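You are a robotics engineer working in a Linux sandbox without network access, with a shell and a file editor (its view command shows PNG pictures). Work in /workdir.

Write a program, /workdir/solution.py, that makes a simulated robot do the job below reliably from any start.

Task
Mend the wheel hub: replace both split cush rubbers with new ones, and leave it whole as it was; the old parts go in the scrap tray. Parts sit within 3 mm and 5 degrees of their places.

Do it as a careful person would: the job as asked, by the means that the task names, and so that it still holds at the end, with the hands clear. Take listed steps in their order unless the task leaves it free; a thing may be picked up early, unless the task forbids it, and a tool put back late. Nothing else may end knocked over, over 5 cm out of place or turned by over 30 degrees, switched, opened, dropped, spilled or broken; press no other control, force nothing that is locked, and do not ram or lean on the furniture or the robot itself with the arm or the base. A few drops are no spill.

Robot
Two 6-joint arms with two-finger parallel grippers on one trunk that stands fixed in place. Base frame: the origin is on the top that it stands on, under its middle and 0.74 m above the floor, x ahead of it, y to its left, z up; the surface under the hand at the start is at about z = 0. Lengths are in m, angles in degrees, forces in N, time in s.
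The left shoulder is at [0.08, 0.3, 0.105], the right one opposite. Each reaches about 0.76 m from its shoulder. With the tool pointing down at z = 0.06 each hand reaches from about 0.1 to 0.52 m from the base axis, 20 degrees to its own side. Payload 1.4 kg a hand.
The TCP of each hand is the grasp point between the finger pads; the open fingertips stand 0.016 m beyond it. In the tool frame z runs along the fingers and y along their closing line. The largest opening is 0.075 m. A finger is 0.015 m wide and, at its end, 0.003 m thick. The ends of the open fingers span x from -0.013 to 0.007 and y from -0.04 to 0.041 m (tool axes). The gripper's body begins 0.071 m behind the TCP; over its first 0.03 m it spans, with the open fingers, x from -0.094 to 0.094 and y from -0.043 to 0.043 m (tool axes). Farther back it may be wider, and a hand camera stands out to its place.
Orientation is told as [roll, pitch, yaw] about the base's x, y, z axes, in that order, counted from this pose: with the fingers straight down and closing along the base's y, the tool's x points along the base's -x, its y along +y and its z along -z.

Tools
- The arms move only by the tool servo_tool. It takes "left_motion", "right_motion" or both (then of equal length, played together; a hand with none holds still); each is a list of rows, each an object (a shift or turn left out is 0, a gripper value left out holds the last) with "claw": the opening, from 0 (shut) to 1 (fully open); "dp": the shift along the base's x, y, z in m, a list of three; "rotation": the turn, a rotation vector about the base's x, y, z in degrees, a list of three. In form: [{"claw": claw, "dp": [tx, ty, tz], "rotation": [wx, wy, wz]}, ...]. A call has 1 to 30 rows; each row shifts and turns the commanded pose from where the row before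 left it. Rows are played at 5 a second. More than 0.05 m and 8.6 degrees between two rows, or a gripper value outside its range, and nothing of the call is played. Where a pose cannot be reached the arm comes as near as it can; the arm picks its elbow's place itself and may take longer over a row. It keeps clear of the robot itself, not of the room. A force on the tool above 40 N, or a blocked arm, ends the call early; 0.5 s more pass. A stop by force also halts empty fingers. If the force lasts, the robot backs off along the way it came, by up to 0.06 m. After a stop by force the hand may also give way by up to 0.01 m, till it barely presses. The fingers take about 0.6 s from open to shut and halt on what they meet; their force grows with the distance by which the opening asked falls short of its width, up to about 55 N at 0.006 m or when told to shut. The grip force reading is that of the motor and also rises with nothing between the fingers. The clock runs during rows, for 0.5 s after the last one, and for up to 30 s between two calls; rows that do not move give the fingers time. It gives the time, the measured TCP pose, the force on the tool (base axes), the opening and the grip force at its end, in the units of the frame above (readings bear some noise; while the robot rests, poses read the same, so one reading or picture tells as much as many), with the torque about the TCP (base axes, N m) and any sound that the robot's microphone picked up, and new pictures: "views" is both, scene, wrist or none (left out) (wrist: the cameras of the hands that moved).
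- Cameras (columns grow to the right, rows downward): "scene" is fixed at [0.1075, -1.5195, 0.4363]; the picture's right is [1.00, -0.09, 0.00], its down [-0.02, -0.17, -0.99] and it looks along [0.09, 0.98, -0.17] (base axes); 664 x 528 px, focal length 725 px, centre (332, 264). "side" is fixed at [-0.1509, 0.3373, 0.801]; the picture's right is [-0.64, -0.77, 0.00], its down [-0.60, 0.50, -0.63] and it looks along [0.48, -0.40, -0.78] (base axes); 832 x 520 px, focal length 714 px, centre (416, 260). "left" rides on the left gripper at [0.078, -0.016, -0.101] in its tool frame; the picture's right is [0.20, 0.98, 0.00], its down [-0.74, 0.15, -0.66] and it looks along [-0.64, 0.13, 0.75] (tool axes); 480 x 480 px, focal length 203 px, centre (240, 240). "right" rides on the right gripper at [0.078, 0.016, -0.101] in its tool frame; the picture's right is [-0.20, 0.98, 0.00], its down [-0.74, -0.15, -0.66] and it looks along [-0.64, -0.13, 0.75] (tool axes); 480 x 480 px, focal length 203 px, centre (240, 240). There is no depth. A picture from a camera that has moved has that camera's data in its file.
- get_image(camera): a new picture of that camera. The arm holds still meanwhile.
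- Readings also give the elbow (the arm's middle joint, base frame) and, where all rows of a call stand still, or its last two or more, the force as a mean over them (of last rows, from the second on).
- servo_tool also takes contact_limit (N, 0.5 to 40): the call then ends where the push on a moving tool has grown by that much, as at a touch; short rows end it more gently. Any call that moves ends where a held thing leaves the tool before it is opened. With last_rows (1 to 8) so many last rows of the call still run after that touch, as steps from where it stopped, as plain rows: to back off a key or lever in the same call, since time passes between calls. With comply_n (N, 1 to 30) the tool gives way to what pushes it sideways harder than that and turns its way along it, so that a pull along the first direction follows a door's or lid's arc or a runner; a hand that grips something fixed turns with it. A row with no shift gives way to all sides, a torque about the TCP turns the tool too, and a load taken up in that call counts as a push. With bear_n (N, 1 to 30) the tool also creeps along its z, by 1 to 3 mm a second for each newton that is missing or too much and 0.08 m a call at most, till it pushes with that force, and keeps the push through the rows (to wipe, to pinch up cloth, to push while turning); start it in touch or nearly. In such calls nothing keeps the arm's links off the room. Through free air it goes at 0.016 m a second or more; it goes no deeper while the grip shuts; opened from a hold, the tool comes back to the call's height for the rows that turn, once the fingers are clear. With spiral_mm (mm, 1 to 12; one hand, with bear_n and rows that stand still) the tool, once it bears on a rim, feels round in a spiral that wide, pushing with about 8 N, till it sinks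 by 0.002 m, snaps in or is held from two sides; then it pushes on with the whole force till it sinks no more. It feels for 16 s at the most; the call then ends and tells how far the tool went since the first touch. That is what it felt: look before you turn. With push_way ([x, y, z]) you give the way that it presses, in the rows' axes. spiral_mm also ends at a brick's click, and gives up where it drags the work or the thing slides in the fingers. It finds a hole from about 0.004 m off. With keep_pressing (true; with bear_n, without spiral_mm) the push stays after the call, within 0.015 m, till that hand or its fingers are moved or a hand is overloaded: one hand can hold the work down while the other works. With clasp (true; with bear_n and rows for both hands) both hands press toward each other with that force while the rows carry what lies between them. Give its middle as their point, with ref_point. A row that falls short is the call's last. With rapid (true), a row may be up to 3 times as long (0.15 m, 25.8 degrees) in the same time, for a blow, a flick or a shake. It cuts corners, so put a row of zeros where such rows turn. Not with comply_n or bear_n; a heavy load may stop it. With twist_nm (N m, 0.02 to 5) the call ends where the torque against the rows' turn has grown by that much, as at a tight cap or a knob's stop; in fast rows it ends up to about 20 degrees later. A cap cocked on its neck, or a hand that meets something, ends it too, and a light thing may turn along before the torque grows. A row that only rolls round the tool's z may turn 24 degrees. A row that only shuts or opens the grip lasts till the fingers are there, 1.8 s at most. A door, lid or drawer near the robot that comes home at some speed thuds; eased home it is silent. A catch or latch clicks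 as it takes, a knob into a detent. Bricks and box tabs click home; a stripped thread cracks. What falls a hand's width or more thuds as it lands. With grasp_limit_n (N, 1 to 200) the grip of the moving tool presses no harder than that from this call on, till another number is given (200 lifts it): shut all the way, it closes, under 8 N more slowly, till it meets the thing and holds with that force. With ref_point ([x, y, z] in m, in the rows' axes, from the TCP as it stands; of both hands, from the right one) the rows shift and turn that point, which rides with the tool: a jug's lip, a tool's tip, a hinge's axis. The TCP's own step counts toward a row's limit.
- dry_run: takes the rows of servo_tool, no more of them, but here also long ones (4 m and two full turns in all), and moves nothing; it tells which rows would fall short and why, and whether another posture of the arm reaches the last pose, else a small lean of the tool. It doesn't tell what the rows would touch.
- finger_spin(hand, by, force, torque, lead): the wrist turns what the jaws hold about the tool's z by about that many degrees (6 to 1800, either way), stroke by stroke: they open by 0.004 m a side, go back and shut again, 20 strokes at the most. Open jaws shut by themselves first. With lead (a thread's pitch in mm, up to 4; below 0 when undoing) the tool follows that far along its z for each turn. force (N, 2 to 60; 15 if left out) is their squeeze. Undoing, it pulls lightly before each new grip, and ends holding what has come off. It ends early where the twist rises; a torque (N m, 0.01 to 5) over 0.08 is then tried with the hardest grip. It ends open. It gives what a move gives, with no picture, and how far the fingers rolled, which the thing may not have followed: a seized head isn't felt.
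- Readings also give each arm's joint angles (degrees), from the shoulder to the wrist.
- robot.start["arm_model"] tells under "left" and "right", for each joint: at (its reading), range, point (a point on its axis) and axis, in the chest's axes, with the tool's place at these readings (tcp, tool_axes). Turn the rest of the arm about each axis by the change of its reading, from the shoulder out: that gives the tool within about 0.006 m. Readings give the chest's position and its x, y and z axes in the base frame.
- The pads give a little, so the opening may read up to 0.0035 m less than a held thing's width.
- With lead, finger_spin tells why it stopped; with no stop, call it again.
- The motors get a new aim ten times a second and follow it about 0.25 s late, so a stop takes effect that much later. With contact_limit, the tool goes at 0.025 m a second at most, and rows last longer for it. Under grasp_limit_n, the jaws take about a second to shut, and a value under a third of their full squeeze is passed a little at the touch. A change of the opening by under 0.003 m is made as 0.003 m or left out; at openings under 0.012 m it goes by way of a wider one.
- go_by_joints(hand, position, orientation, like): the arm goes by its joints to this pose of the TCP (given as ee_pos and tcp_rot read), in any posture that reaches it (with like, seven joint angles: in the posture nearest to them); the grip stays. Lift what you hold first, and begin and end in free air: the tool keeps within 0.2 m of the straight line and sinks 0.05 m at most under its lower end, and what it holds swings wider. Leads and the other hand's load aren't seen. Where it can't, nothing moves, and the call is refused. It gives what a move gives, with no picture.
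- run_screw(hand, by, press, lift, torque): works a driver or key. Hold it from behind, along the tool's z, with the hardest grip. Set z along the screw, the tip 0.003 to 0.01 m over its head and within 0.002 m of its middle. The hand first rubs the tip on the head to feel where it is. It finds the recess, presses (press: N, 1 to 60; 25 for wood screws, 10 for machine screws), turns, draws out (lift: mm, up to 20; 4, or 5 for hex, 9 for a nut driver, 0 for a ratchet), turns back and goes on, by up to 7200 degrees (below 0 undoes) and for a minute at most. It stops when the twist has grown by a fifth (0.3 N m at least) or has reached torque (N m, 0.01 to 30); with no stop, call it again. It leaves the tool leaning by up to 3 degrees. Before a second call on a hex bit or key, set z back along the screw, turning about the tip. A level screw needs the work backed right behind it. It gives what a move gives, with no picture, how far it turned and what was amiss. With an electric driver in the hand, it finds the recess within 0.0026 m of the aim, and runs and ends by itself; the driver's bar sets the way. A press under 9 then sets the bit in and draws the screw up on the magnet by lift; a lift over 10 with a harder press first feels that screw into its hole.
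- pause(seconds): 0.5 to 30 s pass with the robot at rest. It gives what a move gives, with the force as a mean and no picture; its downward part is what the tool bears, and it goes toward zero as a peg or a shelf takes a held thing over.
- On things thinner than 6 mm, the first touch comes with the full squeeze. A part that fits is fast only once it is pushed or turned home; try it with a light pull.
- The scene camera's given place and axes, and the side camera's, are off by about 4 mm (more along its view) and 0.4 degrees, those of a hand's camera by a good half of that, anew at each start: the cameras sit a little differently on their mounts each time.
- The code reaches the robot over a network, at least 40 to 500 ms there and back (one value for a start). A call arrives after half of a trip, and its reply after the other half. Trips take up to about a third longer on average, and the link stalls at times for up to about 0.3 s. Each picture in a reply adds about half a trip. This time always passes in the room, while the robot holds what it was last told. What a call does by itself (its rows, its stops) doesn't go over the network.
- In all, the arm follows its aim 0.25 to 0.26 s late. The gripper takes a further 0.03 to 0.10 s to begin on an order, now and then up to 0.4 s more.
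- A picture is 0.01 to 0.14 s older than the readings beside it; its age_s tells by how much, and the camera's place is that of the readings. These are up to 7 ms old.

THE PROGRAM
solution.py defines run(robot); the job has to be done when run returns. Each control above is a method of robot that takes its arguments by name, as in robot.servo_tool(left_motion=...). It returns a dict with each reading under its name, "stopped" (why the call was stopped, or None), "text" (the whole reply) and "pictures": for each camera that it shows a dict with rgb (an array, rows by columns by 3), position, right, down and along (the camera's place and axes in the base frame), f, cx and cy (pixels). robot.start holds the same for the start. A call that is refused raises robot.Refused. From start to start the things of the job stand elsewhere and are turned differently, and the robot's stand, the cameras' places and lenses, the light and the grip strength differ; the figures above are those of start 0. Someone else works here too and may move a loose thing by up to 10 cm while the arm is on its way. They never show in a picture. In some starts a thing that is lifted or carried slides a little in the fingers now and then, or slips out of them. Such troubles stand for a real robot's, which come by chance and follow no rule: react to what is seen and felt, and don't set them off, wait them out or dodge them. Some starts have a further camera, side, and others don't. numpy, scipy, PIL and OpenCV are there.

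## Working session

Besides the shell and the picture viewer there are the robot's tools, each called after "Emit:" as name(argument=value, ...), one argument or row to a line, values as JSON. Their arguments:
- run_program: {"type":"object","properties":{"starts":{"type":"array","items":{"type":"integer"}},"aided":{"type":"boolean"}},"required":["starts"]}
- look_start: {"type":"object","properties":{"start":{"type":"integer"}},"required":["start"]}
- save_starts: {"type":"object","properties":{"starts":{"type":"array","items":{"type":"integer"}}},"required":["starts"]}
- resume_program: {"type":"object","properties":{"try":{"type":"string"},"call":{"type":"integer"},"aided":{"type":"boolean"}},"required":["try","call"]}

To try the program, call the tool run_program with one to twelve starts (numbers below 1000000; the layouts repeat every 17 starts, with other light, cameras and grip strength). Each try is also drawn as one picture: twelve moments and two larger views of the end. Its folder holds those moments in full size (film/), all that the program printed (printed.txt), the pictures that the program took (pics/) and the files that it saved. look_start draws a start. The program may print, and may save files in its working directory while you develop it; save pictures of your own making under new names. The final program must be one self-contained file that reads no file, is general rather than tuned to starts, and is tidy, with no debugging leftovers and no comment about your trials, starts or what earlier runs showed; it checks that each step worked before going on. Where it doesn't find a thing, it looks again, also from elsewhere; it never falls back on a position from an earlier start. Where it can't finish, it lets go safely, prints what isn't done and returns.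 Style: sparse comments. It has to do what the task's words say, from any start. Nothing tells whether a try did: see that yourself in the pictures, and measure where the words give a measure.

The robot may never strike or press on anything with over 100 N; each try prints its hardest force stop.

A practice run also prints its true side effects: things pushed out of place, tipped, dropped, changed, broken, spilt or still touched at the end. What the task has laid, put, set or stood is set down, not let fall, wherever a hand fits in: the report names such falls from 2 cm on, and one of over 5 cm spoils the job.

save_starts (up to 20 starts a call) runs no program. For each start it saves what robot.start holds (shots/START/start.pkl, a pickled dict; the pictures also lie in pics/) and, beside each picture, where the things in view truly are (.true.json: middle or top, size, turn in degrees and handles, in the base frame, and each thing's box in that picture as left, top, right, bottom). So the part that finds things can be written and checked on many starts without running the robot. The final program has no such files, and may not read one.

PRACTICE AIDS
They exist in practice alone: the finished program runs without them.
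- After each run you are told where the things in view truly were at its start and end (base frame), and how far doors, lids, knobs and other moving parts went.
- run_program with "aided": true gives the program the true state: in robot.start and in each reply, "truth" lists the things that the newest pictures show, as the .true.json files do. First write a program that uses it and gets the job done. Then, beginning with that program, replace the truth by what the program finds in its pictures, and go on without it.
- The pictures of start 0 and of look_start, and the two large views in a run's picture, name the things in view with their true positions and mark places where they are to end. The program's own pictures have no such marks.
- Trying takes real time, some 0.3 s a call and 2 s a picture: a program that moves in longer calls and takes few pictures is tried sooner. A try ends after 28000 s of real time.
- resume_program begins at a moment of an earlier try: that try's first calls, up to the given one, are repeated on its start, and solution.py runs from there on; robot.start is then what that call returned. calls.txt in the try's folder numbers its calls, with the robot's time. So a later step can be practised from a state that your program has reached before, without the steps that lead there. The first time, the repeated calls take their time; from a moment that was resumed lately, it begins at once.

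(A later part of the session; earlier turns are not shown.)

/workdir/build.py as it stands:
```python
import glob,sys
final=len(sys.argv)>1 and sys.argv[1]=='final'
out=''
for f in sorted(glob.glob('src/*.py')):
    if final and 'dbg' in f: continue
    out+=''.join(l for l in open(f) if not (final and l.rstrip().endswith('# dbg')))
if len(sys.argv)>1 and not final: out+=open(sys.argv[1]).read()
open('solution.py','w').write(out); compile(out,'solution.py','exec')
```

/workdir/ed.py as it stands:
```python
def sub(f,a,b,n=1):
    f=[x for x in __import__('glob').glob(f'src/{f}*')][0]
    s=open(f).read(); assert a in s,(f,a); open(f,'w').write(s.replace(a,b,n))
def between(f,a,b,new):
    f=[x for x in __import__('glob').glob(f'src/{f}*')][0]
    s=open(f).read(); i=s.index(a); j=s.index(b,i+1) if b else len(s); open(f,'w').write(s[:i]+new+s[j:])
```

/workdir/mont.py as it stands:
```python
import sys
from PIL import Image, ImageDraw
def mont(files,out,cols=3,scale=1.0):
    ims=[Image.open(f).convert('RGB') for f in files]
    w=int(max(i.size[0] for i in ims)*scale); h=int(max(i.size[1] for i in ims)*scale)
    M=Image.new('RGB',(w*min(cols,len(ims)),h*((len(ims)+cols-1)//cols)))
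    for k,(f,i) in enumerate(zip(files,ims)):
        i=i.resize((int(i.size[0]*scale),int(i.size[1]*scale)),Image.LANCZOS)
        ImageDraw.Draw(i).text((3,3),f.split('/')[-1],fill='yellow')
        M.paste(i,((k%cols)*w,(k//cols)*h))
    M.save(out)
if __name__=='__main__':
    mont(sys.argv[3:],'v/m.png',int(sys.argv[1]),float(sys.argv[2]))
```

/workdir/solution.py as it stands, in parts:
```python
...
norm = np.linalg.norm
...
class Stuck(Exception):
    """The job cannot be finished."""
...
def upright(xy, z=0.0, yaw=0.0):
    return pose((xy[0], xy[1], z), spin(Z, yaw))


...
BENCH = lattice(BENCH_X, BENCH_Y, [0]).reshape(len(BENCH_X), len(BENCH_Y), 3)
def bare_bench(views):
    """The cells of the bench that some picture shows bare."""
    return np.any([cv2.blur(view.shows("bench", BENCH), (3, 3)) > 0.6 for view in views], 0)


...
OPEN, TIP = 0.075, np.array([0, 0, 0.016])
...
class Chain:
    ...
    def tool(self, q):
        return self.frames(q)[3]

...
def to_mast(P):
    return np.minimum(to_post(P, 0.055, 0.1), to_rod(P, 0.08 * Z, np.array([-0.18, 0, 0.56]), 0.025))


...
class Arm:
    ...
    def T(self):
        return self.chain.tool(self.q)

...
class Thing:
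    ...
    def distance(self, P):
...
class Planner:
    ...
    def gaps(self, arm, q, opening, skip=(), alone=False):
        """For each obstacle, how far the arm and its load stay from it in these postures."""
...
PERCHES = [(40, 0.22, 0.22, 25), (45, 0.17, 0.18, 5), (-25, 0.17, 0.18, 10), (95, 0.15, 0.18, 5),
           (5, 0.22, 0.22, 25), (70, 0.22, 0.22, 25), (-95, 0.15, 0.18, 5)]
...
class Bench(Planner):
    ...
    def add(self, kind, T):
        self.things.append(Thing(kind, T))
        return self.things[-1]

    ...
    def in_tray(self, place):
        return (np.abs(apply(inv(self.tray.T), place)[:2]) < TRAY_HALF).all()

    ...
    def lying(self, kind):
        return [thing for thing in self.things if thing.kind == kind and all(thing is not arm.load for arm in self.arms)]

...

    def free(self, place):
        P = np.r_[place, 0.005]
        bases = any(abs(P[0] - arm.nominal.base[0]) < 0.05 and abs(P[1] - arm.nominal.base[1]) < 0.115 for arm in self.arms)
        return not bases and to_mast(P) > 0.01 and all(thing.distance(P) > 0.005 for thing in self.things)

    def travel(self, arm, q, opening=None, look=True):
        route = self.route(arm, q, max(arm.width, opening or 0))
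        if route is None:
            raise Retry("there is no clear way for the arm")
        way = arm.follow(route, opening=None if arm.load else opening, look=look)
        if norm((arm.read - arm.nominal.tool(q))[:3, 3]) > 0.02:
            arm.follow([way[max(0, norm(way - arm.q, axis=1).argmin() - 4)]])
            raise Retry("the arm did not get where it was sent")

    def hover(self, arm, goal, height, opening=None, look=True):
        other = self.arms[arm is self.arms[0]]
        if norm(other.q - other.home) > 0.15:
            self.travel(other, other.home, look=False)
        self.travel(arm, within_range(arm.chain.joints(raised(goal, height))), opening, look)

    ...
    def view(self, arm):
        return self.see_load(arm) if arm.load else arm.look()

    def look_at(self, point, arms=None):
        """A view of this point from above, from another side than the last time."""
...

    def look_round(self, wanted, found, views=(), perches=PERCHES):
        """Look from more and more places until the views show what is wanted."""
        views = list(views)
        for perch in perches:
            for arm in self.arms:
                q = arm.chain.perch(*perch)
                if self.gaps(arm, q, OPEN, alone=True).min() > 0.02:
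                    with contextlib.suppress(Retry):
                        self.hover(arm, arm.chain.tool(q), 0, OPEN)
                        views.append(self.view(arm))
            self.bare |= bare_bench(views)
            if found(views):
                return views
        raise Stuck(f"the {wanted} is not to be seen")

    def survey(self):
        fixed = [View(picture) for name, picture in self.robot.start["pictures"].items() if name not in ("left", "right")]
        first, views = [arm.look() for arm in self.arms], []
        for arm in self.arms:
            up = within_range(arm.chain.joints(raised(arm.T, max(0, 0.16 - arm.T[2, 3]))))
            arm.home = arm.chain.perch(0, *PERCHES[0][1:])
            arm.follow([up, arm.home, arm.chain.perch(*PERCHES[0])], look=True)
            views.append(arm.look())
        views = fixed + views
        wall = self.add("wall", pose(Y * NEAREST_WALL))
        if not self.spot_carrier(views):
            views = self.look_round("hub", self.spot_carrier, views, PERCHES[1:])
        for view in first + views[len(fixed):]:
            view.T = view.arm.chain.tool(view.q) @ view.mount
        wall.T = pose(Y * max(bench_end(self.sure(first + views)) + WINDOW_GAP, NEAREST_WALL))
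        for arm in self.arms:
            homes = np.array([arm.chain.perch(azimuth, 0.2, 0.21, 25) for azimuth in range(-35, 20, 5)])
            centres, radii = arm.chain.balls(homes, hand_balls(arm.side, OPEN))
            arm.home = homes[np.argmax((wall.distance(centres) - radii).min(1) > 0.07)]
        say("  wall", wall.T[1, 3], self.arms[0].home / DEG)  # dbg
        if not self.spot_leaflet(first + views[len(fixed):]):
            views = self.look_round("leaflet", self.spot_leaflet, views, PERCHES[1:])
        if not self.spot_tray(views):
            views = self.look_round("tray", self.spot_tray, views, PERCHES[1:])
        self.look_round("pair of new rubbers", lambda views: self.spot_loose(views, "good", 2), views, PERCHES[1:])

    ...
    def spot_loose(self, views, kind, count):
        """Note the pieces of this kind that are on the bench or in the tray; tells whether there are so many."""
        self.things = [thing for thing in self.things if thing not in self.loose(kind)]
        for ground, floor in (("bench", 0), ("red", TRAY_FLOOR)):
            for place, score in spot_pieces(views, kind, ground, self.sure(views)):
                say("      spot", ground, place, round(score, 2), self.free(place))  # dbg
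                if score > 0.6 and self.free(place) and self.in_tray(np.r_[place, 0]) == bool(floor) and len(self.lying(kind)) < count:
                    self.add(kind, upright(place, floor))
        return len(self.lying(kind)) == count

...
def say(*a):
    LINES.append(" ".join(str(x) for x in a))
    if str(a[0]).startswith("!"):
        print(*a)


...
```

Emit:
run_program(
  starts=[87,88,89,90,91,92,93,94,95,96,97,98],
  aided=true,
)

```text
start 87: the program ran to its end; ended at 86 s after 24 calls; force stops 0; side effects: none; picture: runs/030_start87/film.png
truly, at the start (base frame, m): cush rubber middle [0.423, -0.063, 0.014], turned 127.0 degrees; cush rubber middle [0.203, -0.166, 0.014], turned 132.0 degrees; cush rubber middle [0.324, -0.094, 0.062], turned -90.0 degrees; sprocket carrier middle [0.31, -0.05, 0.082], turned -90.0 degrees; axle spacer middle [0.31, -0.05, 0.112], turned -90.0 degrees; split cush rubber middle [0.273, -0.077, 0.062], turned -90.0 degrees; scrap tray top [0.351, 0.139, 0.004], turned -40.0 degrees; cork friction plate middle [0.415, -0.45, 0.016], turned -12.0 degrees; scrap tray middle [0.351, 0.139, 0.015], turned -40.0 degrees; cork friction plate middle [0.255, -0.45, 0.016], turned -64.0 degrees; ribbed board middle [0.415, -0.53, 0.007], turned -90.0 degrees; wheel hub middle [0.31, -0.05, 0.033], turned -90.0 degrees; ribbed board middle [0.255, -0.53, 0.007], turned -90.0 degrees; wheel hub leaflet middle [0.583, -0.027, 0.133], turned -89.0 degrees; cork friction plate middle [0.415, -0.61, 0.016], turned -38.0 degrees; cork friction plate middle [0.255, -0.61, 0.016], turned -90.0 degrees
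truly, at the end (base frame, m): cush rubber middle [0.423, -0.063, 0.014], turned 127.0 degrees; cush rubber middle [0.273, -0.023, 0.062], turned -90.0 degrees; cush rubber middle [0.203, -0.166, 0.014], turned 132.0 degrees; sprocket carrier middle [0.31, -0.05, 0.082], turned -90.0 degrees; axle spacer middle [0.31, -0.05, 0.112], turned -90.0 degrees; split cush rubber middle [0.273, -0.077, 0.062], turned -90.0 degrees; scrap tray top [0.351, 0.139, 0.004], turned -40.0 degrees; cork friction plate middle [0.255, -0.45, 0.016], turned -64.0 degrees; ribbed board middle [0.255, -0.53, 0.007], turned -90.0 degrees; cork friction plate middle [0.415, -0.45, 0.016], turned -12.0 degrees; cork friction plate middle [0.255, -0.61, 0.016], turned -90.0 degrees; scrap tray middle [0.351, 0.139, 0.015], turned -40.0 degrees; ribbed board middle [0.415, -0.53, 0.007], turned -90.0 degrees; cork friction plate middle [0.415, -0.61, 0.016], turned -38.0 degrees; wheel hub middle [0.31, -0.05, 0.033], turned -90.0 degrees
Not finished (the pair of new rubbers is not to be seen): 2 split rubber(s) not in the scrap tray; 2 pocket(s) without a good rubber

start 88: the program ran to its end; ended at 289 s after 116 calls; force stops 0; side effects: none; picture: runs/030_start88/film.png
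truly, at the start (base frame, m): cush rubber middle [0.075, 0.091, 0.014], turned -122.0 degrees; cush rubber middle [0.189, 0.14, 0.014], turned 139.0 degrees; sprocket carrier middle [0.31, 0.0, 0.082], turned -90.0 degrees; axle spacer middle [0.31, 0.0, 0.112], turned -90.0 degrees; scrap tray top [0.36, 0.22, 0.004], turned -90.0 degrees; scrap tray middle [0.36, 0.22, 0.015], turned -90.0 degrees; cork friction plate middle [0.415, -0.4, 0.016], turned -12.0 degrees; cork friction plate middle [0.255, -0.4, 0.016], turned -64.0 degrees; ribbed board middle [0.415, -0.48, 0.007], turned -90.0 degrees; ribbed board middle [0.255, -0.48, 0.007], turned -90.0 degrees; cork friction plate middle [0.415, -0.56, 0.016], turned -38.0 degrees; cork friction plate middle [0.255, -0.56, 0.016], turned -90.0 degrees; wheel hub middle [0.31, 0.0, 0.033], turned -90.0 degrees; wheel hub leaflet middle [0.542, -0.001, 0.133], turned -88.0 degrees
truly, at the end (base frame, m): cush rubber middle [0.273, -0.026, 0.062], turned -174.0 degrees; cush rubber middle [0.324, 0.044, 0.062], turned 80.0 degrees; sprocket carrier middle [0.31, 0.0, 0.082], turned -90.0 degrees; axle spacer middle [0.31, 0.001, 0.112], turned -90.0 degrees; split cush rubber middle [0.359, 0.191, 0.018], turned -90.0 degrees; scrap tray top [0.36, 0.22, 0.004], turned -90.0 degrees; cork friction plate middle [0.255, -0.4, 0.016], turned -64.0 degrees; ribbed board middle [0.255, -0.48, 0.007], turned -90.0 degrees; cork friction plate middle [0.255, -0.56, 0.016], turned -90.0 degrees; scrap tray middle [0.36, 0.22, 0.015], turned -90.0 degrees; cork friction plate middle [0.415, -0.4, 0.016], turned -12.0 degrees; ribbed board middle [0.415, -0.48, 0.007], turned -90.0 degrees; cork friction plate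 middle [0.415, -0.56, 0.016], turned -38.0 degrees; wheel hub middle [0.31, 0.0, 0.033], turned -90.0 degrees; parts board middle [0.43, -0.75, 0.011], turned -90.0 degrees

start 89: the program ran to its end; ended at 260 s after 116 calls; force stops 0; side effects: none; picture: runs/030_start89/film.png
truly, at the start (base frame, m): cush rubber middle [0.439, -0.122, 0.014], turned -99.0 degrees; cush rubber middle [0.273, -0.023, 0.062], turned -90.0 degrees; cush rubber middle [0.208, 0.093, 0.014], turned -34.0 degrees; cush rubber middle [0.324, -0.094, 0.062], turned -90.0 degrees; sprocket carrier middle [0.31, -0.05, 0.082], turned -90.0 degrees; axle spacer middle [0.31, -0.05, 0.112], turned -90.0 degrees; split cush rubber middle [0.273, -0.077, 0.062], turned -90.0 degrees; scrap tray top [0.36, 0.17, 0.004], turned -90.0 degrees; scrap tray middle [0.36, 0.17, 0.015], turned -90.0 degrees; cork friction plate middle [0.415, -0.45, 0.016], turned -12.0 degrees; cork friction plate middle [0.255, -0.45, 0.016], turned -64.0 degrees; ribbed board middle [0.415, -0.53, 0.007], turned -90.0 degrees; wheel hub middle [0.31, -0.05, 0.033], turned -90.0 degrees; wheel hub leaflet middle [0.592, -0.071, 0.133], turned -91.0 degrees; ribbed board middle [0.255, -0.53, 0.007], turned -90.0 degrees; cork friction plate middle [0.415, -0.61, 0.016], turned -38.0 degrees
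truly, at the end (base frame, m): cush rubber middle [0.356, -0.05, 0.062], turned -90.0 degrees; cush rubber middle [0.324, -0.007, 0.062], turned -69.0 degrees; cush rubber middle [0.273, -0.023, 0.062], turned -90.0 degrees; cush rubber middle [0.273, -0.077, 0.062], turned -154.0 degrees; cush rubber middle [0.324, -0.094, 0.062], turned -90.0 degrees; sprocket carrier middle [0.31, -0.05, 0.082], turned -90.0 degrees; axle spacer middle [0.31, -0.05, 0.112], turned -90.0 degrees; split cush rubber middle [0.363, 0.198, 0.018], turned -91.0 degrees; split cush rubber middle [0.36, 0.141, 0.018], turned -90.0 degrees; scrap tray top [0.36, 0.17, 0.004], turned -90.0 degrees; cork friction plate middle [0.255, -0.45, 0.016], turned -64.0 degrees; ribbed board middle [0.255, -0.53, 0.007], turned -90.0 degrees; scrap tray middle [0.36, 0.17, 0.015], turned -90.0 degrees; cork friction plate middle [0.415, -0.45, 0.016], turned -12.0 degrees; cork friction plate middle [0.255, -0.61, 0.016], turned -90.0 degrees; ribbed board middle [0.415, -0.53, 0.007], turned -90.0 degrees

start 90: the program ran to its end; ended at 285 s after 123 calls; force stops 0; side effects: none; picture: runs/030_start90/film.png
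truly, at the start (base frame, m): cush rubber middle [0.126, 0.102, 0.014], turned -93.0 degrees; cush rubber middle [0.118, 0.048, 0.014], turned -139.0 degrees; sprocket carrier middle [0.31, -0.05, 0.082], turned -90.0 degrees; axle spacer middle [0.31, -0.05, 0.112], turned -90.0 degrees; scrap tray top [0.36, 0.17, 0.004], turned -90.0 degrees; scrap tray middle [0.36, 0.17, 0.015], turned -90.0 degrees; cork friction plate middle [0.415, -0.45, 0.016], turned -12.0 degrees; cork friction plate middle [0.255, -0.45, 0.016], turned -64.0 degrees; ribbed board middle [0.415, -0.53, 0.007], turned -90.0 degrees; wheel hub middle [0.31, -0.05, 0.033], turned -90.0 degrees; wheel hub leaflet middle [0.558, 0.065, 0.133], turned -89.0 degrees; ribbed board middle [0.255, -0.53, 0.007], turned -90.0 degrees; cork friction plate middle [0.415, -0.61, 0.016], turned -38.0 degrees; cork friction plate middle [0.255, -0.61, 0.016], turned -90.0 degrees
truly, at the end (base frame, m): cush rubber middle [0.356, -0.05, 0.062], turned -90.0 degrees; cush rubber middle [0.325, -0.007, 0.062], turned -143.0 degrees; cush rubber middle [0.273, -0.023, 0.062], turned -90.0 degrees; cush rubber middle [0.272, -0.077, 0.062], turned 140.0 degrees; cush rubber middle [0.324, -0.094, 0.062], turned -90.0 degrees; sprocket carrier middle [0.31, -0.05, 0.082], turned -90.0 degrees; axle spacer middle [0.31, -0.05, 0.112], turned -90.0 degrees; split cush rubber middle [0.362, 0.142, 0.018], turned -100.0 degrees; split cush rubber middle [0.362, 0.196, 0.018], turned -90.0 degrees; scrap tray top [0.36, 0.17, 0.004], turned -90.0 degrees; cork friction plate middle [0.255, -0.45, 0.016], turned -64.0 degrees; ribbed board middle [0.255, -0.53, 0.007], turned -90.0 degrees; scrap tray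 middle [0.36, 0.17, 0.015], turned -90.0 degrees; cork friction plate middle [0.255, -0.61, 0.016], turned -90.0 degrees; cork friction plate middle [0.415, -0.45, 0.016], turned -12.0 degrees; ribbed board middle [0.415, -0.53, 0.007], turned -90.0 degrees

start 91: the program ran to its end; ended at 270 s after 112 calls; force stops 0; side effects: none; picture: runs/030_start91/film.png
truly, at the start (base frame, m): cush rubber middle [0.341, -0.165, 0.014], turned 27.0 degrees; cush rubber middle [0.286, 0.109, 0.014], turned 170.0 degrees; sprocket carrier middle [0.31, -0.05, 0.082], turned -90.0 degrees; axle spacer middle [0.31, -0.05, 0.112], turned -90.0 degrees; scrap tray top [0.239, 0.27, 0.004], turned -27.0 degrees; cork friction plate middle [0.415, -0.45, 0.016], turned -12.0 degrees; scrap tray middle [0.239, 0.27, 0.015], turned -27.0 degrees; cork friction plate middle [0.255, -0.45, 0.016], turned -64.0 degrees; wheel hub leaflet middle [0.556, -0.108, 0.133], turned -81.0 degrees; ribbed board middle [0.415, -0.53, 0.007], turned -90.0 degrees; wheel hub middle [0.31, -0.05, 0.033], turned -90.0 degrees; ribbed board middle [0.255, -0.53, 0.007], turned -90.0 degrees; cork friction plate middle [0.415, -0.61, 0.016], turned -38.0 degrees; cork friction plate middle [0.255, -0.61, 0.016], turned -90.0 degrees
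truly, at the end (base frame, m): cush rubber middle [0.356, -0.05, 0.062], turned -90.0 degrees; cush rubber middle [0.273, -0.078, 0.062], turned 177.0 degrees; cush rubber middle [0.273, -0.023, 0.062], turned -90.0 degrees; cush rubber middle [0.324, -0.006, 0.062], turned 18.0 degrees; cush rubber middle [0.324, -0.094, 0.062], turned -90.0 degrees; sprocket carrier middle [0.31, -0.05, 0.082], turned -90.0 degrees; axle spacer middle [0.31, -0.05, 0.112], turned -90.0 degrees; split cush rubber middle [0.264, 0.259, 0.018], turned -138.0 degrees; split cush rubber middle [0.214, 0.282, 0.018], turned -100.0 degrees; scrap tray top [0.239, 0.27, 0.004], turned -27.0 degrees; cork friction plate middle [0.255, -0.45, 0.016], turned -64.0 degrees; scrap tray middle [0.239, 0.27, 0.015], turned -27.0 degrees; ribbed board middle [0.255, -0.53, 0.007], turned -90.0 degrees; cork friction plate middle [0.415, -0.45, 0.016], turned -12.0 degrees; cork friction plate middle [0.255, -0.61, 0.016], turned -90.0 degrees; ribbed board middle [0.415, -0.53, 0.007], turned -90.0 degrees

start 92: the program ran to its end; ended at 280 s after 120 calls; force stops 0; side effects: none; picture: runs/030_start92/film.png
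truly, at the start (base frame, m): cush rubber middle [0.151, 0.147, 0.014], turned -69.0 degrees; cush rubber middle [0.198, 0.237, 0.014], turned 41.0 degrees; sprocket carrier middle [0.31, -0.05, 0.082], turned -90.0 degrees; axle spacer middle [0.31, -0.05, 0.112], turned -90.0 degrees; scrap tray top [0.36, 0.17, 0.004], turned -90.0 degrees; scrap tray middle [0.36, 0.17, 0.015], turned -90.0 degrees; cork friction plate middle [0.415, -0.45, 0.016], turned -12.0 degrees; wheel hub leaflet middle [0.563, -0.132, 0.133], turned -92.0 degrees; cork friction plate middle [0.255, -0.45, 0.016], turned -64.0 degrees; ribbed board middle [0.415, -0.53, 0.007], turned -90.0 degrees; wheel hub middle [0.31, -0.05, 0.033], turned -90.0 degrees; ribbed board middle [0.255, -0.53, 0.007], turned -90.0 degrees; cork friction plate middle [0.415, -0.61, 0.016], turned -38.0 degrees; cork friction plate middle [0.255, -0.61, 0.016], turned -90.0 degrees
truly, at the end (base frame, m): cush rubber middle [0.356, -0.05, 0.062], turned -90.0 degrees; cush rubber middle [0.324, -0.006, 0.062], turned -99.0 degrees; cush rubber middle [0.273, -0.023, 0.062], turned -90.0 degrees; cush rubber middle [0.273, -0.078, 0.062], turned 79.0 degrees; cush rubber middle [0.324, -0.094, 0.062], turned -90.0 degrees; sprocket carrier middle [0.31, -0.05, 0.082], turned -90.0 degrees; axle spacer middle [0.31, -0.05, 0.112], turned -90.0 degrees; split cush rubber middle [0.361, 0.196, 0.018], turned -91.0 degrees; split cush rubber middle [0.364, 0.142, 0.018], turned -91.0 degrees; scrap tray top [0.36, 0.17, 0.004], turned -90.0 degrees; cork friction plate middle [0.255, -0.45, 0.016], turned -64.0 degrees; ribbed board middle [0.255, -0.53, 0.007], turned -90.0 degrees; scrap tray middle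 [0.36, 0.17, 0.015], turned -90.0 degrees; cork friction plate middle [0.255, -0.61, 0.016], turned -90.0 degrees; cork friction plate middle [0.415, -0.45, 0.016], turned -12.0 degrees; ribbed board middle [0.415, -0.53, 0.007], turned -90.0 degrees

start 93: the program ran to its end; ended at 501 s after 159 calls; force stops 0; side effects: none; picture: runs/030_start93/film.png
truly, at the start (base frame, m): cush rubber middle [0.007, 0.42, 0.014], turned -30.0 degrees; cush rubber middle [0.33, 0.322, 0.014], turned 177.0 degrees; sprocket carrier middle [0.26, 0.2, 0.082], turned -90.0 degrees; axle spacer middle [0.26, 0.2, 0.112], turned -90.0 degrees; scrap tray top [0.21, 0.519, 0.004], turned -22.0 degrees; ribbed board middle [0.365, -0.28, 0.007], turned -90.0 degrees; cork friction plate middle [0.365, -0.36, 0.016], turned -38.0 degrees; wheel hub leaflet middle [0.541, 0.231, 0.133], turned -91.0 degrees; cork friction plate middle [0.365, -0.2, 0.016], turned -12.0 degrees; wheel hub middle [0.26, 0.2, 0.033], turned -90.0 degrees; ribbed board middle [0.205, -0.28, 0.007], turned -90.0 degrees; cork friction plate middle [0.205, -0.36, 0.016], turned -90.0 degrees; cork friction plate middle [0.205, -0.2, 0.016], turned -64.0 degrees; parts board middle [0.38, -0.55, 0.011], turned -90.0 degrees; clutch leaflet middle [0.555, -0.55, 0.133], turned -90.0 degrees; scrap tray middle [0.21, 0.519, 0.015], turned -22.0 degrees
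truly, at the end (base frame, m): cush rubber middle [0.274, 0.244, 0.062], turned 142.0 degrees; cush rubber middle [0.223, 0.173, 0.062], turned 116.0 degrees; sprocket carrier middle [0.26, 0.2, 0.082], turned -90.0 degrees; axle spacer middle [0.26, 0.2, 0.112], turned -90.0 degrees; split cush rubber middle [0.186, 0.531, 0.018], turned -53.0 degrees; split cush rubber middle [0.236, 0.508, 0.018], turned -69.0 degrees; scrap tray top [0.21, 0.519, 0.004], turned -22.0 degrees; cork friction plate middle [0.205, -0.36, 0.016], turned -90.0 degrees; scrap tray middle [0.21, 0.519, 0.015], turned -22.0 degrees; cork friction plate middle [0.365, -0.36, 0.016], turned -38.0 degrees; ribbed board middle [0.205, -0.28, 0.007], turned -90.0 degrees; wheel hub middle [0.26, 0.2, 0.033], turned -90.0 degrees; ribbed board middle [0.365, -0.28, 0.007], turned -90.0 degrees; parts board middle [0.38, -0.55, 0.011], turned -90.0 degrees; cork friction plate middle [0.205, -0.2, 0.016], turned -64.0 degrees; cork friction plate middle [0.365, -0.2, 0.016], turned -12.0 degrees
! 84 dropped

start 94: the program ran to its end; ended at 355 s after 136 calls; force stops 0; side effects: none; picture: runs/030_start94/film.png
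truly, at the start (base frame, m): cush rubber middle [0.001, 0.108, 0.014], turned 12.0 degrees; cush rubber middle [0.223, 0.027, 0.062], turned -90.0 degrees; cush rubber middle [0.135, 0.04, 0.014], turned -89.0 degrees; cush rubber middle [0.274, -0.044, 0.062], turned -90.0 degrees; sprocket carrier middle [0.26, 0.0, 0.082], turned -90.0 degrees; axle spacer middle [0.26, 0.0, 0.112], turned -90.0 degrees; split cush rubber middle [0.223, -0.027, 0.062], turned -90.0 degrees; scrap tray top [0.31, 0.22, 0.004], turned -90.0 degrees; cork friction plate middle [0.365, -0.4, 0.016], turned -12.0 degrees; scrap tray middle [0.31, 0.22, 0.015], turned -90.0 degrees; ribbed board middle [0.365, -0.48, 0.007], turned -90.0 degrees; cork friction plate middle [0.205, -0.4, 0.016], turned -64.0 degrees; cork friction plate middle [0.365, -0.56, 0.016], turned -38.0 degrees; ribbed board middle [0.205, -0.48, 0.007], turned -90.0 degrees; wheel hub leaflet middle [0.525, 0.023, 0.133], turned -94.0 degrees; wheel hub middle [0.26, 0.0, 0.033], turned -90.0 degrees
truly, at the end (base frame, m): cush rubber middle [0.306, 0.0, 0.062], turned -90.0 degrees; cush rubber middle [0.274, 0.044, 0.062], turned -100.0 degrees; cush rubber middle [0.223, 0.027, 0.062], turned -90.0 degrees; cush rubber middle [0.223, -0.027, 0.062], turned -89.0 degrees; cush rubber middle [0.274, -0.044, 0.062], turned -90.0 degrees; sprocket carrier middle [0.26, 0.0, 0.082], turned -90.0 degrees; axle spacer middle [0.26, -0.001, 0.112], turned -90.0 degrees; split cush rubber middle [0.311, 0.192, 0.018], turned -70.0 degrees; split cush rubber middle [0.31, 0.248, 0.018], turned -60.0 degrees; scrap tray top [0.31, 0.22, 0.004], turned -90.0 degrees; cork friction plate middle [0.205, -0.4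, 0.016], turned -64.0 degrees; ribbed board middle [0.205, -0.48, 0.007], turned -90.0 degrees; cork friction plate middle [0.205, -0.56, 0.016], turned -90.0 degrees; cork friction plate middle [0.365, -0.4, 0.016], turned -12.0 degrees; scrap tray middle [0.31, 0.22, 0.015], turned -90.0 degrees; ribbed board middle [0.365, -0.48, 0.007], turned -90.0 degrees
! 22 dropped

start 95: the program ran to its end; ended at 328 s after 119 calls; force stops 0; side effects: none; picture: runs/030_start95/film.png
truly, at the start (base frame, m): cush rubber middle [0.279, 0.274, 0.014], turned 99.0 degrees; cush rubber middle [0.143, 0.152, 0.014], turned -23.0 degrees; sprocket carrier middle [0.31, 0.15, 0.082], turned -90.0 degrees; axle spacer middle [0.31, 0.15, 0.112], turned -90.0 degrees; scrap tray top [0.204, 0.481, 0.004], turned -55.0 degrees; cork friction plate middle [0.415, -0.25, 0.016], turned -12.0 degrees; ribbed board middle [0.415, -0.33, 0.007], turned -90.0 degrees; cork friction plate middle [0.415, -0.41, 0.016], turned -38.0 degrees; wheel hub leaflet middle [0.56, 0.226, 0.133], turned -83.0 degrees; cork friction plate middle [0.255, -0.25, 0.016], turned -64.0 degrees; ribbed board middle [0.255, -0.33, 0.007], turned -90.0 degrees; wheel hub middle [0.31, 0.15, 0.033], turned -90.0 degrees; cork friction plate middle [0.255, -0.41, 0.016], turned -90.0 degrees; scrap tray middle [0.204, 0.481, 0.015], turned -55.0 degrees; parts board middle [0.43, -0.6, 0.011], turned -90.0 degrees; clutch leaflet middle [0.605, -0.6, 0.133], turned -90.0 degrees
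truly, at the end (base frame, m): cush rubber middle [0.273, 0.123, 0.062], turned -22.0 degrees; cush rubber middle [0.324, 0.194, 0.062], turned 76.0 degrees; sprocket carrier middle [0.31, 0.15, 0.082], turned -90.0 degrees; axle spacer middle [0.31, 0.151, 0.112], turned -90.0 degrees; split cush rubber middle [0.19, 0.503, 0.018], turned -80.0 degrees; split cush rubber middle [0.219, 0.457, 0.018], turned -89.0 degrees; scrap tray top [0.204, 0.481, 0.004], turned -55.0 degrees; cork friction plate middle [0.255, -0.41, 0.016], turned -90.0 degrees; scrap tray middle [0.204, 0.481, 0.015], turned -55.0 degrees; ribbed board middle [0.255, -0.33, 0.007], turned -90.0 degrees; cork friction plate middle [0.255, -0.25, 0.016], turned -64.0 degrees; cork friction plate middle [0.415, -0.41, 0.016], turned -38.0 degrees; ribbed board middle [0.415, -0.33, 0.007], turned -90.0 degrees; cork friction plate middle [0.415, -0.25, 0.016], turned -12.0 degrees; wheel hub middle [0.31, 0.15, 0.033], turned -90.0 degrees; parts board middle [0.43, -0.6, 0.011], turned -90.0 degrees

start 96: the program ran to its end; ended at 269 s after 119 calls; force stops 0; side effects: none; picture: runs/030_start96/film.png
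truly, at the start (base frame, m): cush rubber middle [0.351, 0.111, 0.014], turned -105.0 degrees; cush rubber middle [0.137, 0.039, 0.014], turned 30.0 degrees; sprocket carrier middle [0.31, -0.05, 0.082], turned -90.0 degrees; axle spacer middle [0.31, -0.05, 0.112], turned -90.0 degrees; scrap tray top [0.245, 0.25, 0.004], turned 115.0 degrees; cork friction plate middle [0.415, -0.45, 0.016], turned -12.0 degrees; scrap tray middle [0.245, 0.25, 0.015], turned 115.0 degrees; cork friction plate middle [0.255, -0.45, 0.016], turned -64.0 degrees; wheel hub leaflet middle [0.55, -0.113, 0.133], turned -80.0 degrees; ribbed board middle [0.415, -0.53, 0.007], turned -90.0 degrees; wheel hub middle [0.31, -0.05, 0.033], turned -90.0 degrees; ribbed board middle [0.255, -0.53, 0.007], turned -90.0 degrees; cork friction plate middle [0.415, -0.61, 0.016], turned -38.0 degrees; cork friction plate middle [0.255, -0.61, 0.016], turned -90.0 degrees
truly, at the end (base frame, m): cush rubber middle [0.356, -0.05, 0.062], turned -90.0 degrees; cush rubber middle [0.325, -0.007, 0.062], turned -136.0 degrees; cush rubber middle [0.273, -0.023, 0.062], turned -90.0 degrees; cush rubber middle [0.273, -0.077, 0.062], turned 50.0 degrees; cush rubber middle [0.324, -0.094, 0.062], turned -90.0 degrees; sprocket carrier middle [0.31, -0.05, 0.082], turned -90.0 degrees; axle spacer middle [0.311, -0.05, 0.112], turned -91.0 degrees; split cush rubber middle [0.258, 0.224, 0.018], turned -92.0 degrees; split cush rubber middle [0.228, 0.288, 0.018], turned -100.0 degrees; scrap tray top [0.245, 0.25, 0.004], turned 115.0 degrees; cork friction plate middle [0.255, -0.45, 0.016], turned -64.0 degrees; scrap tray middle [0.245, 0.25, 0.015], turned 115.0 degrees; ribbed board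 middle [0.255, -0.53, 0.007], turned -90.0 degrees; cork friction plate middle [0.415, -0.45, 0.016], turned -12.0 degrees; cork friction plate middle [0.255, -0.61, 0.016], turned -90.0 degrees; ribbed board middle [0.415, -0.53, 0.007], turned -90.0 degrees

start 97: the program ran to its end; ended at 268 s after 119 calls; force stops 0; side effects: none; picture: runs/030_start97/film.png
truly, at the start (base frame, m): cush rubber middle [0.095, 0.123, 0.014], turned 89.0 degrees; cush rubber middle [0.196, 0.077, 0.014], turned -127.0 degrees; sprocket carrier middle [0.31, -0.05, 0.082], turned -90.0 degrees; axle spacer middle [0.31, -0.05, 0.112], turned -90.0 degrees; split cush rubber middle [0.273, -0.077, 0.062], turned -90.0 degrees; scrap tray top [0.311, 0.22, 0.004], turned -176.0 degrees; scrap tray middle [0.311, 0.22, 0.015], turned -176.0 degrees; cork friction plate middle [0.415, -0.45, 0.016], turned -12.0 degrees; cork friction plate middle [0.255, -0.45, 0.016], turned -64.0 degrees; ribbed board middle [0.415, -0.53, 0.007], turned -90.0 degrees; wheel hub leaflet middle [0.547, 0.077, 0.133], turned -93.0 degrees; wheel hub middle [0.31, -0.05, 0.033], turned -90.0 degrees; ribbed board middle [0.255, -0.53, 0.007], turned -90.0 degrees; cork friction plate middle [0.415, -0.61, 0.016], turned -38.0 degrees
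truly, at the end (base frame, m): cush rubber middle [0.356, -0.05, 0.062], turned -90.0 degrees; cush rubber middle [0.325, -0.006, 0.062], turned 82.0 degrees; cush rubber middle [0.273, -0.023, 0.062], turned -90.0 degrees; cush rubber middle [0.272, -0.076, 0.062], turned -156.0 degrees; cush rubber middle [0.324, -0.094, 0.062], turned -90.0 degrees; sprocket carrier middle [0.31, -0.05, 0.082], turned -90.0 degrees; axle spacer middle [0.31, -0.05, 0.112], turned -90.0 degrees; split cush rubber middle [0.282, 0.218, 0.018], turned -71.0 degrees; split cush rubber middle [0.338, 0.222, 0.018], turned -50.0 degrees; scrap tray top [0.311, 0.22, 0.004], turned -176.0 degrees; cork friction plate middle [0.255, -0.45, 0.016], turned -64.0 degrees; scrap tray middle [0.311, 0.22, 0.015], turned -176.0 degrees; ribbed board middle [0.255, -0.53, 0.007], turned -90.0 degrees; cork friction plate middle [0.415, -0.45, 0.016], turned -12.0 degrees; cork friction plate middle [0.255, -0.61, 0.016], turned -90.0 degrees; ribbed board middle [0.415, -0.53, 0.007], turned -90.0 degrees

start 98: the program ran to its end; ended at 272 s after 119 calls; force stops 0; side effects: none; picture: runs/030_start98/film.png
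truly, at the start (base frame, m): cush rubber middle [0.356, -0.05, 0.062], turned -90.0 degrees; cush rubber middle [0.235, 0.083, 0.014], turned -109.0 degrees; cush rubber middle [0.183, -0.127, 0.014], turned 44.0 degrees; cush rubber middle [0.324, -0.094, 0.062], turned -90.0 degrees; sprocket carrier middle [0.31, -0.05, 0.082], turned -90.0 degrees; axle spacer middle [0.31, -0.05, 0.112], turned -90.0 degrees; split cush rubber middle [0.273, -0.077, 0.062], turned -90.0 degrees; scrap tray top [0.36, 0.17, 0.004], turned -90.0 degrees; scrap tray middle [0.36, 0.17, 0.015], turned -90.0 degrees; cork friction plate middle [0.415, -0.45, 0.016], turned -12.0 degrees; wheel hub leaflet middle [0.541, -0.115, 0.133], turned -94.0 degrees; cork friction plate middle [0.255, -0.45, 0.016], turned -64.0 degrees; ribbed board middle [0.415, -0.53, 0.007], turned -90.0 degrees; wheel hub middle [0.31, -0.05, 0.033], turned -90.0 degrees; ribbed board middle [0.255, -0.53, 0.007], turned -90.0 degrees; cork friction plate middle [0.415, -0.61, 0.016], turned -38.0 degrees
truly, at the end (base frame, m): cush rubber middle [0.356, -0.05, 0.062], turned -90.0 degrees; cush rubber middle [0.324, -0.006, 0.062], turned -119.0 degrees; cush rubber middle [0.273, -0.023, 0.062], turned -90.0 degrees; cush rubber middle [0.273, -0.077, 0.062], turned -56.0 degrees; cush rubber middle [0.324, -0.094, 0.062], turned -90.0 degrees; sprocket carrier middle [0.31, -0.05, 0.082], turned -90.0 degrees; axle spacer middle [0.31, -0.05, 0.112], turned -90.0 degrees; split cush rubber middle [0.361, 0.197, 0.018], turned -91.0 degrees; split cush rubber middle [0.359, 0.129, 0.018], turned -110.0 degrees; scrap tray top [0.36, 0.17, 0.004], turned -90.0 degrees; cork friction plate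 middle [0.255, -0.45, 0.016], turned -64.0 degrees; ribbed board middle [0.255, -0.53, 0.007], turned -90.0 degrees; cork friction plate middle [0.415, -0.45, 0.016], turned -12.0 degrees; scrap tray middle [0.36, 0.17, 0.015], turned -90.0 degrees; cork friction plate middle [0.255, -0.61, 0.016], turned -90.0 degrees; ribbed board middle [0.415, -0.53, 0.007], turned -90.0 degrees
```

```bash
cd /workdir; grep -v '^    \[' runs/030_start87/log.txt | grep -v 'route\|glide' | cut -c1-170 | head -90; ls runs/030_start87 runs/030_start87/pics | head -80 | tr '\n' ' '
```

```text
      TRUTH cush ru [0.423, -0.063, 0.014] 127.0 0; cush ru [0.203, -0.166, 0.014] 132.0 0; cush ru [0.324, -0.094, 0.062] -90.0 0; sprocke [0.31, -0.05, 0.082] -90.0 0; 
      TRUTH cush ru [0.273, -0.023, 0.062] -90.0 0
      carrier [310.  -52.8  96. ] rot [-2.5  2.   2. ] 0.9
      offsets left [-0.   0.   0.   0.   2.7 -1.2] [-0.  -0.   0.1] [ 0.1 -0.1] was [310.  -52.8  96. ] rot [-2.5  2.   2. ] now [319.9 -49.5  89.9] rot [-0.2  0.1  2.1]
      carrier [315.3 -47.9  97.3] rot [ 1.8 -0.  -2.8] 0.79
      offsets right [ 0.2 -0.   0.   1.3  0.1 -2.6] [-0.  -0.  -0.5] [-0.1 -0.1] was [315.3 -47.9  97.3] rot [ 1.8 -0.  -2.8] now [312.3 -51.4  90.2] rot [-0.   0.1 -0.3]
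  wall 0.4610000000000008 [ -5.2362 -25.0714 104.9516  75.171   87.9598   2.7574]
      leaflet [488.7 -31.8   0. ] rot [0.  0.  0.6] [1.82, 1.82, 1.82]
      tray [358.2 136.1   0. ] rot [  0.    0.  -40.3] 0.98
      spot bench [ 0.206 -0.168] 2.71 True
      spot bench [0.082 0.212] 0.59 False
      spot bench [ 0.078 -0.212] 0.54 False
      spot bench [ 0.422 -0.064] 0.52 True
      spot bench [ 0.074 -0.4  ] 0.27 False
      spot bench [0.214 0.384] 0.2 True
      spot bench [ 0.206 -0.168] 2.71 True
      spot bench [0.082 0.212] 0.59 False
      spot bench [ 0.078 -0.212] 0.54 False
      spot bench [ 0.422 -0.064] 0.52 True
      spot bench [ 0.074 -0.4  ] 0.27 False
      spot bench [0.214 0.384] 0.2 True
      spot bench [ 0.206 -0.168] 3.36 True
      spot bench [0.078 0.212] 0.99 False
      spot bench [ 0.078 -0.216] 0.89 False
      spot bench [ 0.422 -0.064] 0.52 True
      spot bench [0.042 0.212] 0.44 False
      spot bench [ 0.042 -0.216] 0.33 False
      spot bench [ 0.074 -0.4  ] 0.27 False
      spot bench [0.214 0.384] 0.2 True
      TRUTH split c [0.324, -0.006, 0.062] -90.0 0
      spot bench [ 0.206 -0.168] 3.36 True
      spot bench [0.078 0.212] 0.99 False
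      spot bench [ 0.078 -0.216] 0.89 False
      spot bench [ 0.422 -0.064] 0.57 True
      spot bench [0.042 0.212] 0.44 False
      spot bench [ 0.042 -0.216] 0.33 False
      spot bench [ 0.074 -0.4  ] 0.27 False
      spot bench [0.214 0.384] 0.2 True
      spot bench [ 0.206 -0.168] 4.03 True
      spot bench [0.082 0.212] 1.14 False
      spot bench [ 0.078 -0.216] 1.05 False
      spot bench [ 0.422 -0.064] 0.57 True
      spot bench [0.042 0.212] 0.44 False
      spot bench [ 0.042 -0.216] 0.37 False
      spot bench [ 0.074 -0.4  ] 0.27 False
      spot bench [0.214 0.384] 0.2 True
      spot bench [ 0.206 -0.168] 4.03 True
      spot bench [0.082 0.212] 1.14 False
      spot bench [ 0.078 -0.216] 1.05 False
      spot bench [ 0.422 -0.064] 0.57 True
      spot bench [0.042 0.212] 0.44 False
      spot bench [ 0.042 -0.216] 0.37 False
      spot bench [ 0.074 -0.384] 0.28 False
      spot bench [ 0.038 -0.384] 0.21 False
  trace ck (most recent call last):
  File "solution.py", line 1740, in run
    job.work()
    ~~~~~~~~^^
  File "solution.py", line 1699, in work
    self.survey()
    ~~~~~~~~~~~^^
  File "solution.py", line 1138, in survey
    self.look_round("pair of new rubbers", lambda views: self.spot_loose(views, "good", 2), views, PERCHES[1:])
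    ~~~~~~~~~~~~~~~^^^^^^^^^^^^^^^^^^^^^^^^^^^^^^^^^^^^^^^^^^^^^^^^^^^^^^^^^^^^^^^^^^^^^^^^^^^^^^^^^^^^^^^^^^^^
  File "solution.py", line 1112, in look_round
    raise Stuck(f"the {wanted} is not to be seen")
<run_path>.Stuck: the pair of new rubbers is not to be seen

    END [{'name': 'cush rubber', 'centre': [0.423, -0.063, 0.014], 'size': [0.03, 0.03, 0.028], 'yaw': 127.0, 'tilt': 0, 'foot_top_z': [0.0, 0.028]}, {'name': 'cush rubbe
runs/030_start87: calls.txt film film.png log.pkl log.txt o000_left.jpg o000_right.jpg o001_left.jpg o002_right.jpg o004_left.jpg o006_right.jpg o007_right.jpg o009_left.jpg o011_right.jpg o013_left.jpg o015_right.jpg o017_left.jpg o019_right.jpg o021_right.jpg pics printed.txt solution.py  runs/030_start87/pics: 000_left.json 000_left.png 000_right.json 000_right.png 000_scene.json 000_scene.png 000_side.json 000_side.png 001_left.json 001_left.png 002_right.json 002_right.png 006_left.json 006_left.png 009_right.json 009_right.png 010_right.json 010_right.png 013_left.json 013_left.png 016_right.json 016_right.png 020_left.json 020_left.png 022_right.json 022_right.png 025_left.json 025_left.png 028_right.json 028_right.png 032_right.json 032_right.png 036_scene.json 036_scene.png 
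```

```bash
cd /workdir; d=runs/030_start87; python3 mont.py 4 0.42 $d/o000_left.jpg $d/o000_right.jpg $d/o001_left.jpg $d/o002_right.jpg $d/o004_left.jpg $d/o006_right.jpg $d/o007_right.jpg $d/o009_left.jpg $d/o011_right.jpg $d/o013_left.jpg $d/o015_right.jpg $d/o017_left.jpg
```

```text
(no output)
```

View /workdir/v/m.png

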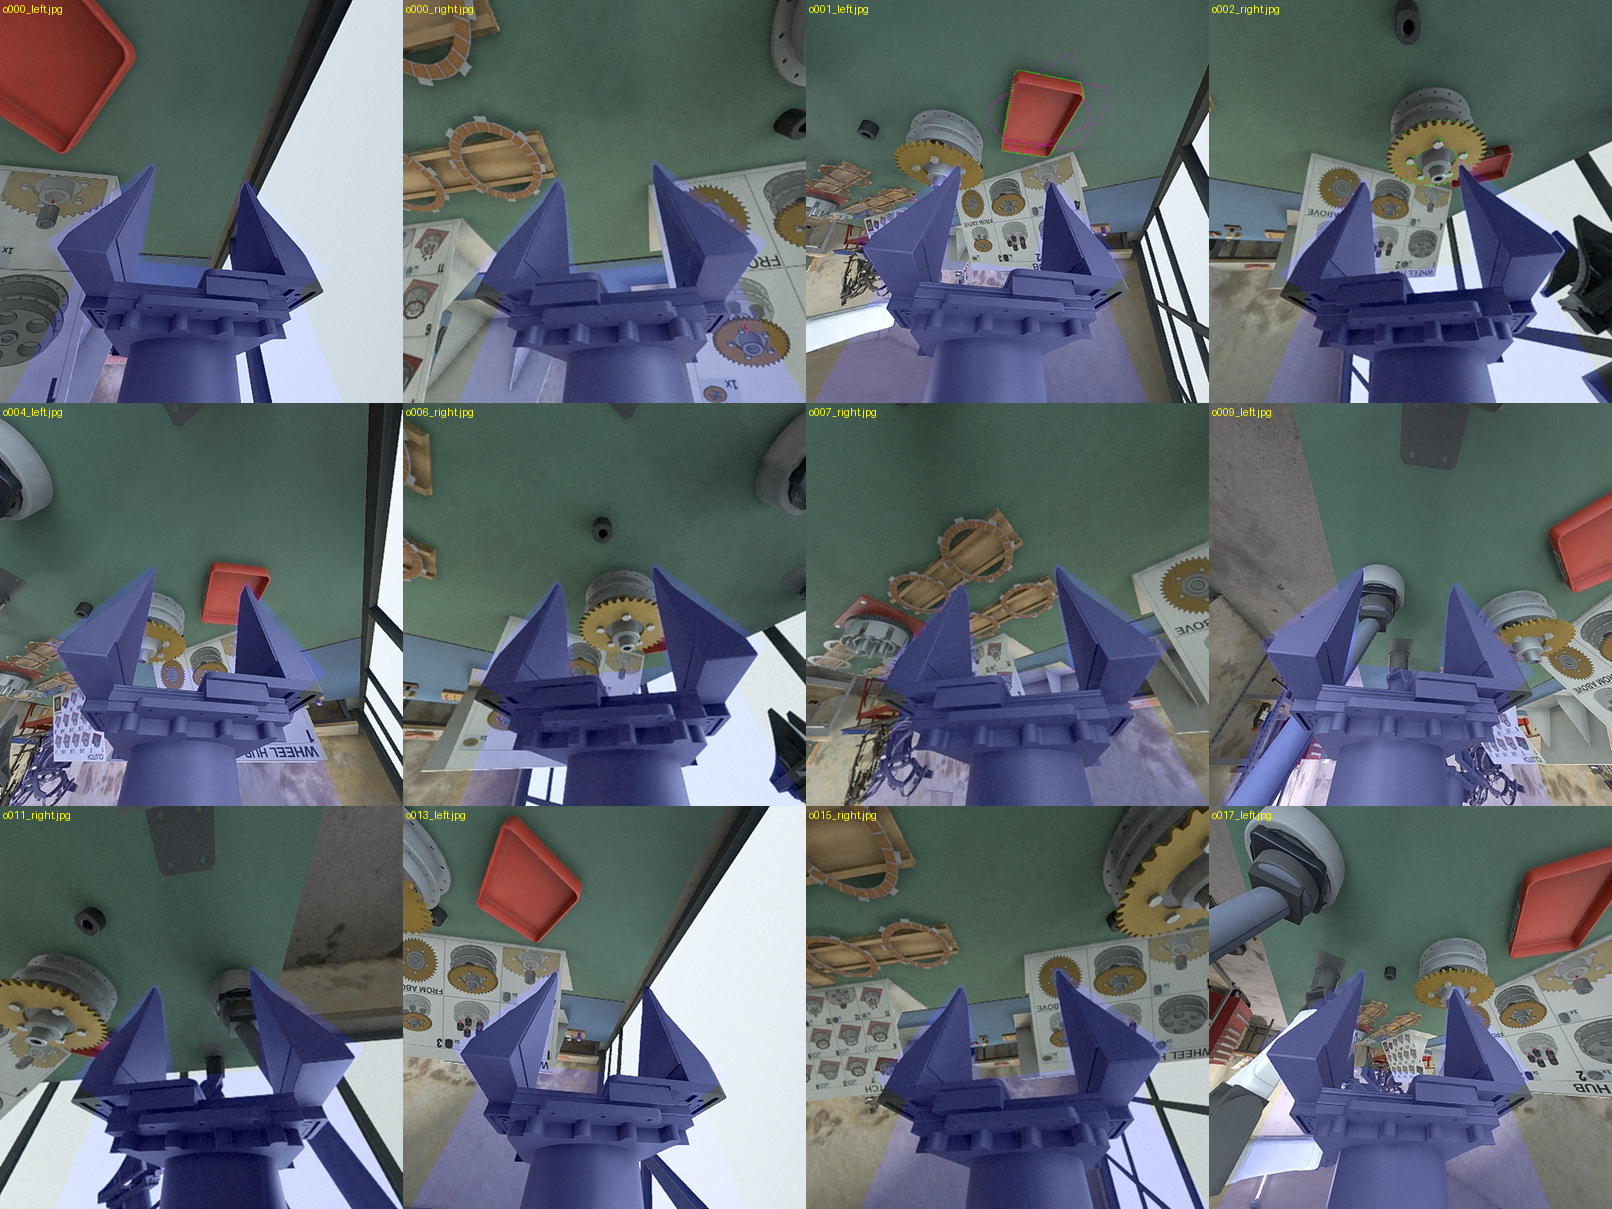

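```bash
cd /workdir; python3 - <<'E'
from ed import *
between('7','    def look_round(','    def survey(','''    def look_from(self, perch):
        views = []
        for arm in self.arms:
            q = arm.chain.perch(*perch)
            if self.gaps(arm, q, OPEN, alone=True).min() > 0.02:
                with contextlib.suppress(Retry):
                    self.hover(arm, arm.chain.tool(q), 0, OPEN)
                    views.append(self.view(arm))
        return views

    def blind_spots(self, views):
        """Places round the hub, the nearest first, that none of the views shows bare."""
        P = BENCH[cv2.erode(np.uint8(~bare_bench(views)), np.ones((5, 5))) > 0]
        P = P[self.free(P, 0.012)]
        away = norm(P - self.hub.T[:3, 3], axis=1)
        return P[np.argsort(away)][np.sort(away) < 0.36]

    def look_round(self, wanted, found, views=(), perches=PERCHES):
        """Look from more and more places until the views show what is wanted."""
        views, peeked = list(views), [Z]
        for perch in perches + [None] * 8 * bool(self.hub):
            if perch:
                views += self.look_from(perch)
            else:
                places = self.blind_spots(views)
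                for place in places[cdist(places, peeked).min(1) > 0.05][:1]:
                    peeked.append(place)
                    with contextlib.suppress(Retry):
                        views.append(self.look_at(place + Z * 0.045))
            self.bare |= bare_bench(views)
            if found(views):
                return views
        raise Stuck(f"the {wanted} is not to be seen")

''')
between('7','    def free(','    def travel(','''    def free(self, P, margin):
        """Whether these points lie off the robot's feet and the known things."""
        feet = (np.abs(np.abs(P[..., :2]) - self.arms[0].nominal.base[:2]) < (0.05, 0.115)).all(-1) & (P[..., 0] > 0)
        return ~feet & (np.min([to_mast(P) - 0.005] + [thing.distance(P) for thing in self.things], 0) > margin)

''')
sub('7','''                say("      spot", ground, place, round(score, 2), self.free(place))  # dbg
                if score > 0.6 and self.free(place) and self.in_tray(np.r_[place, 0]) == bool(floor) and len(self.lying(kind)) < count:
                    self.add(kind, upright(place, floor))
''','''                P = np.r_[place, 0.005]
                say("      spot", ground, place, round(score, 2), self.free(P, 0.005))  # dbg
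                if score > 0.6 and self.free(P, 0.005) and self.in_tray(P) == bool(floor) and len(self.lying(kind)) < count:
                    self.add(kind, upright(place, floor))
''')
E
python3 build.py; grep -n "free(" solution.py
```

```text
1056:    def free(self, P, margin):
1112:        P = P[self.free(P, 0.012)]
1214:                say("      spot", ground, place, round(score, 2), self.free(P, 0.005))  # dbg
1215:                if score > 0.6 and self.free(P, 0.005) and self.in_tray(P) == bool(floor) and len(self.lying(kind)) < count:
```

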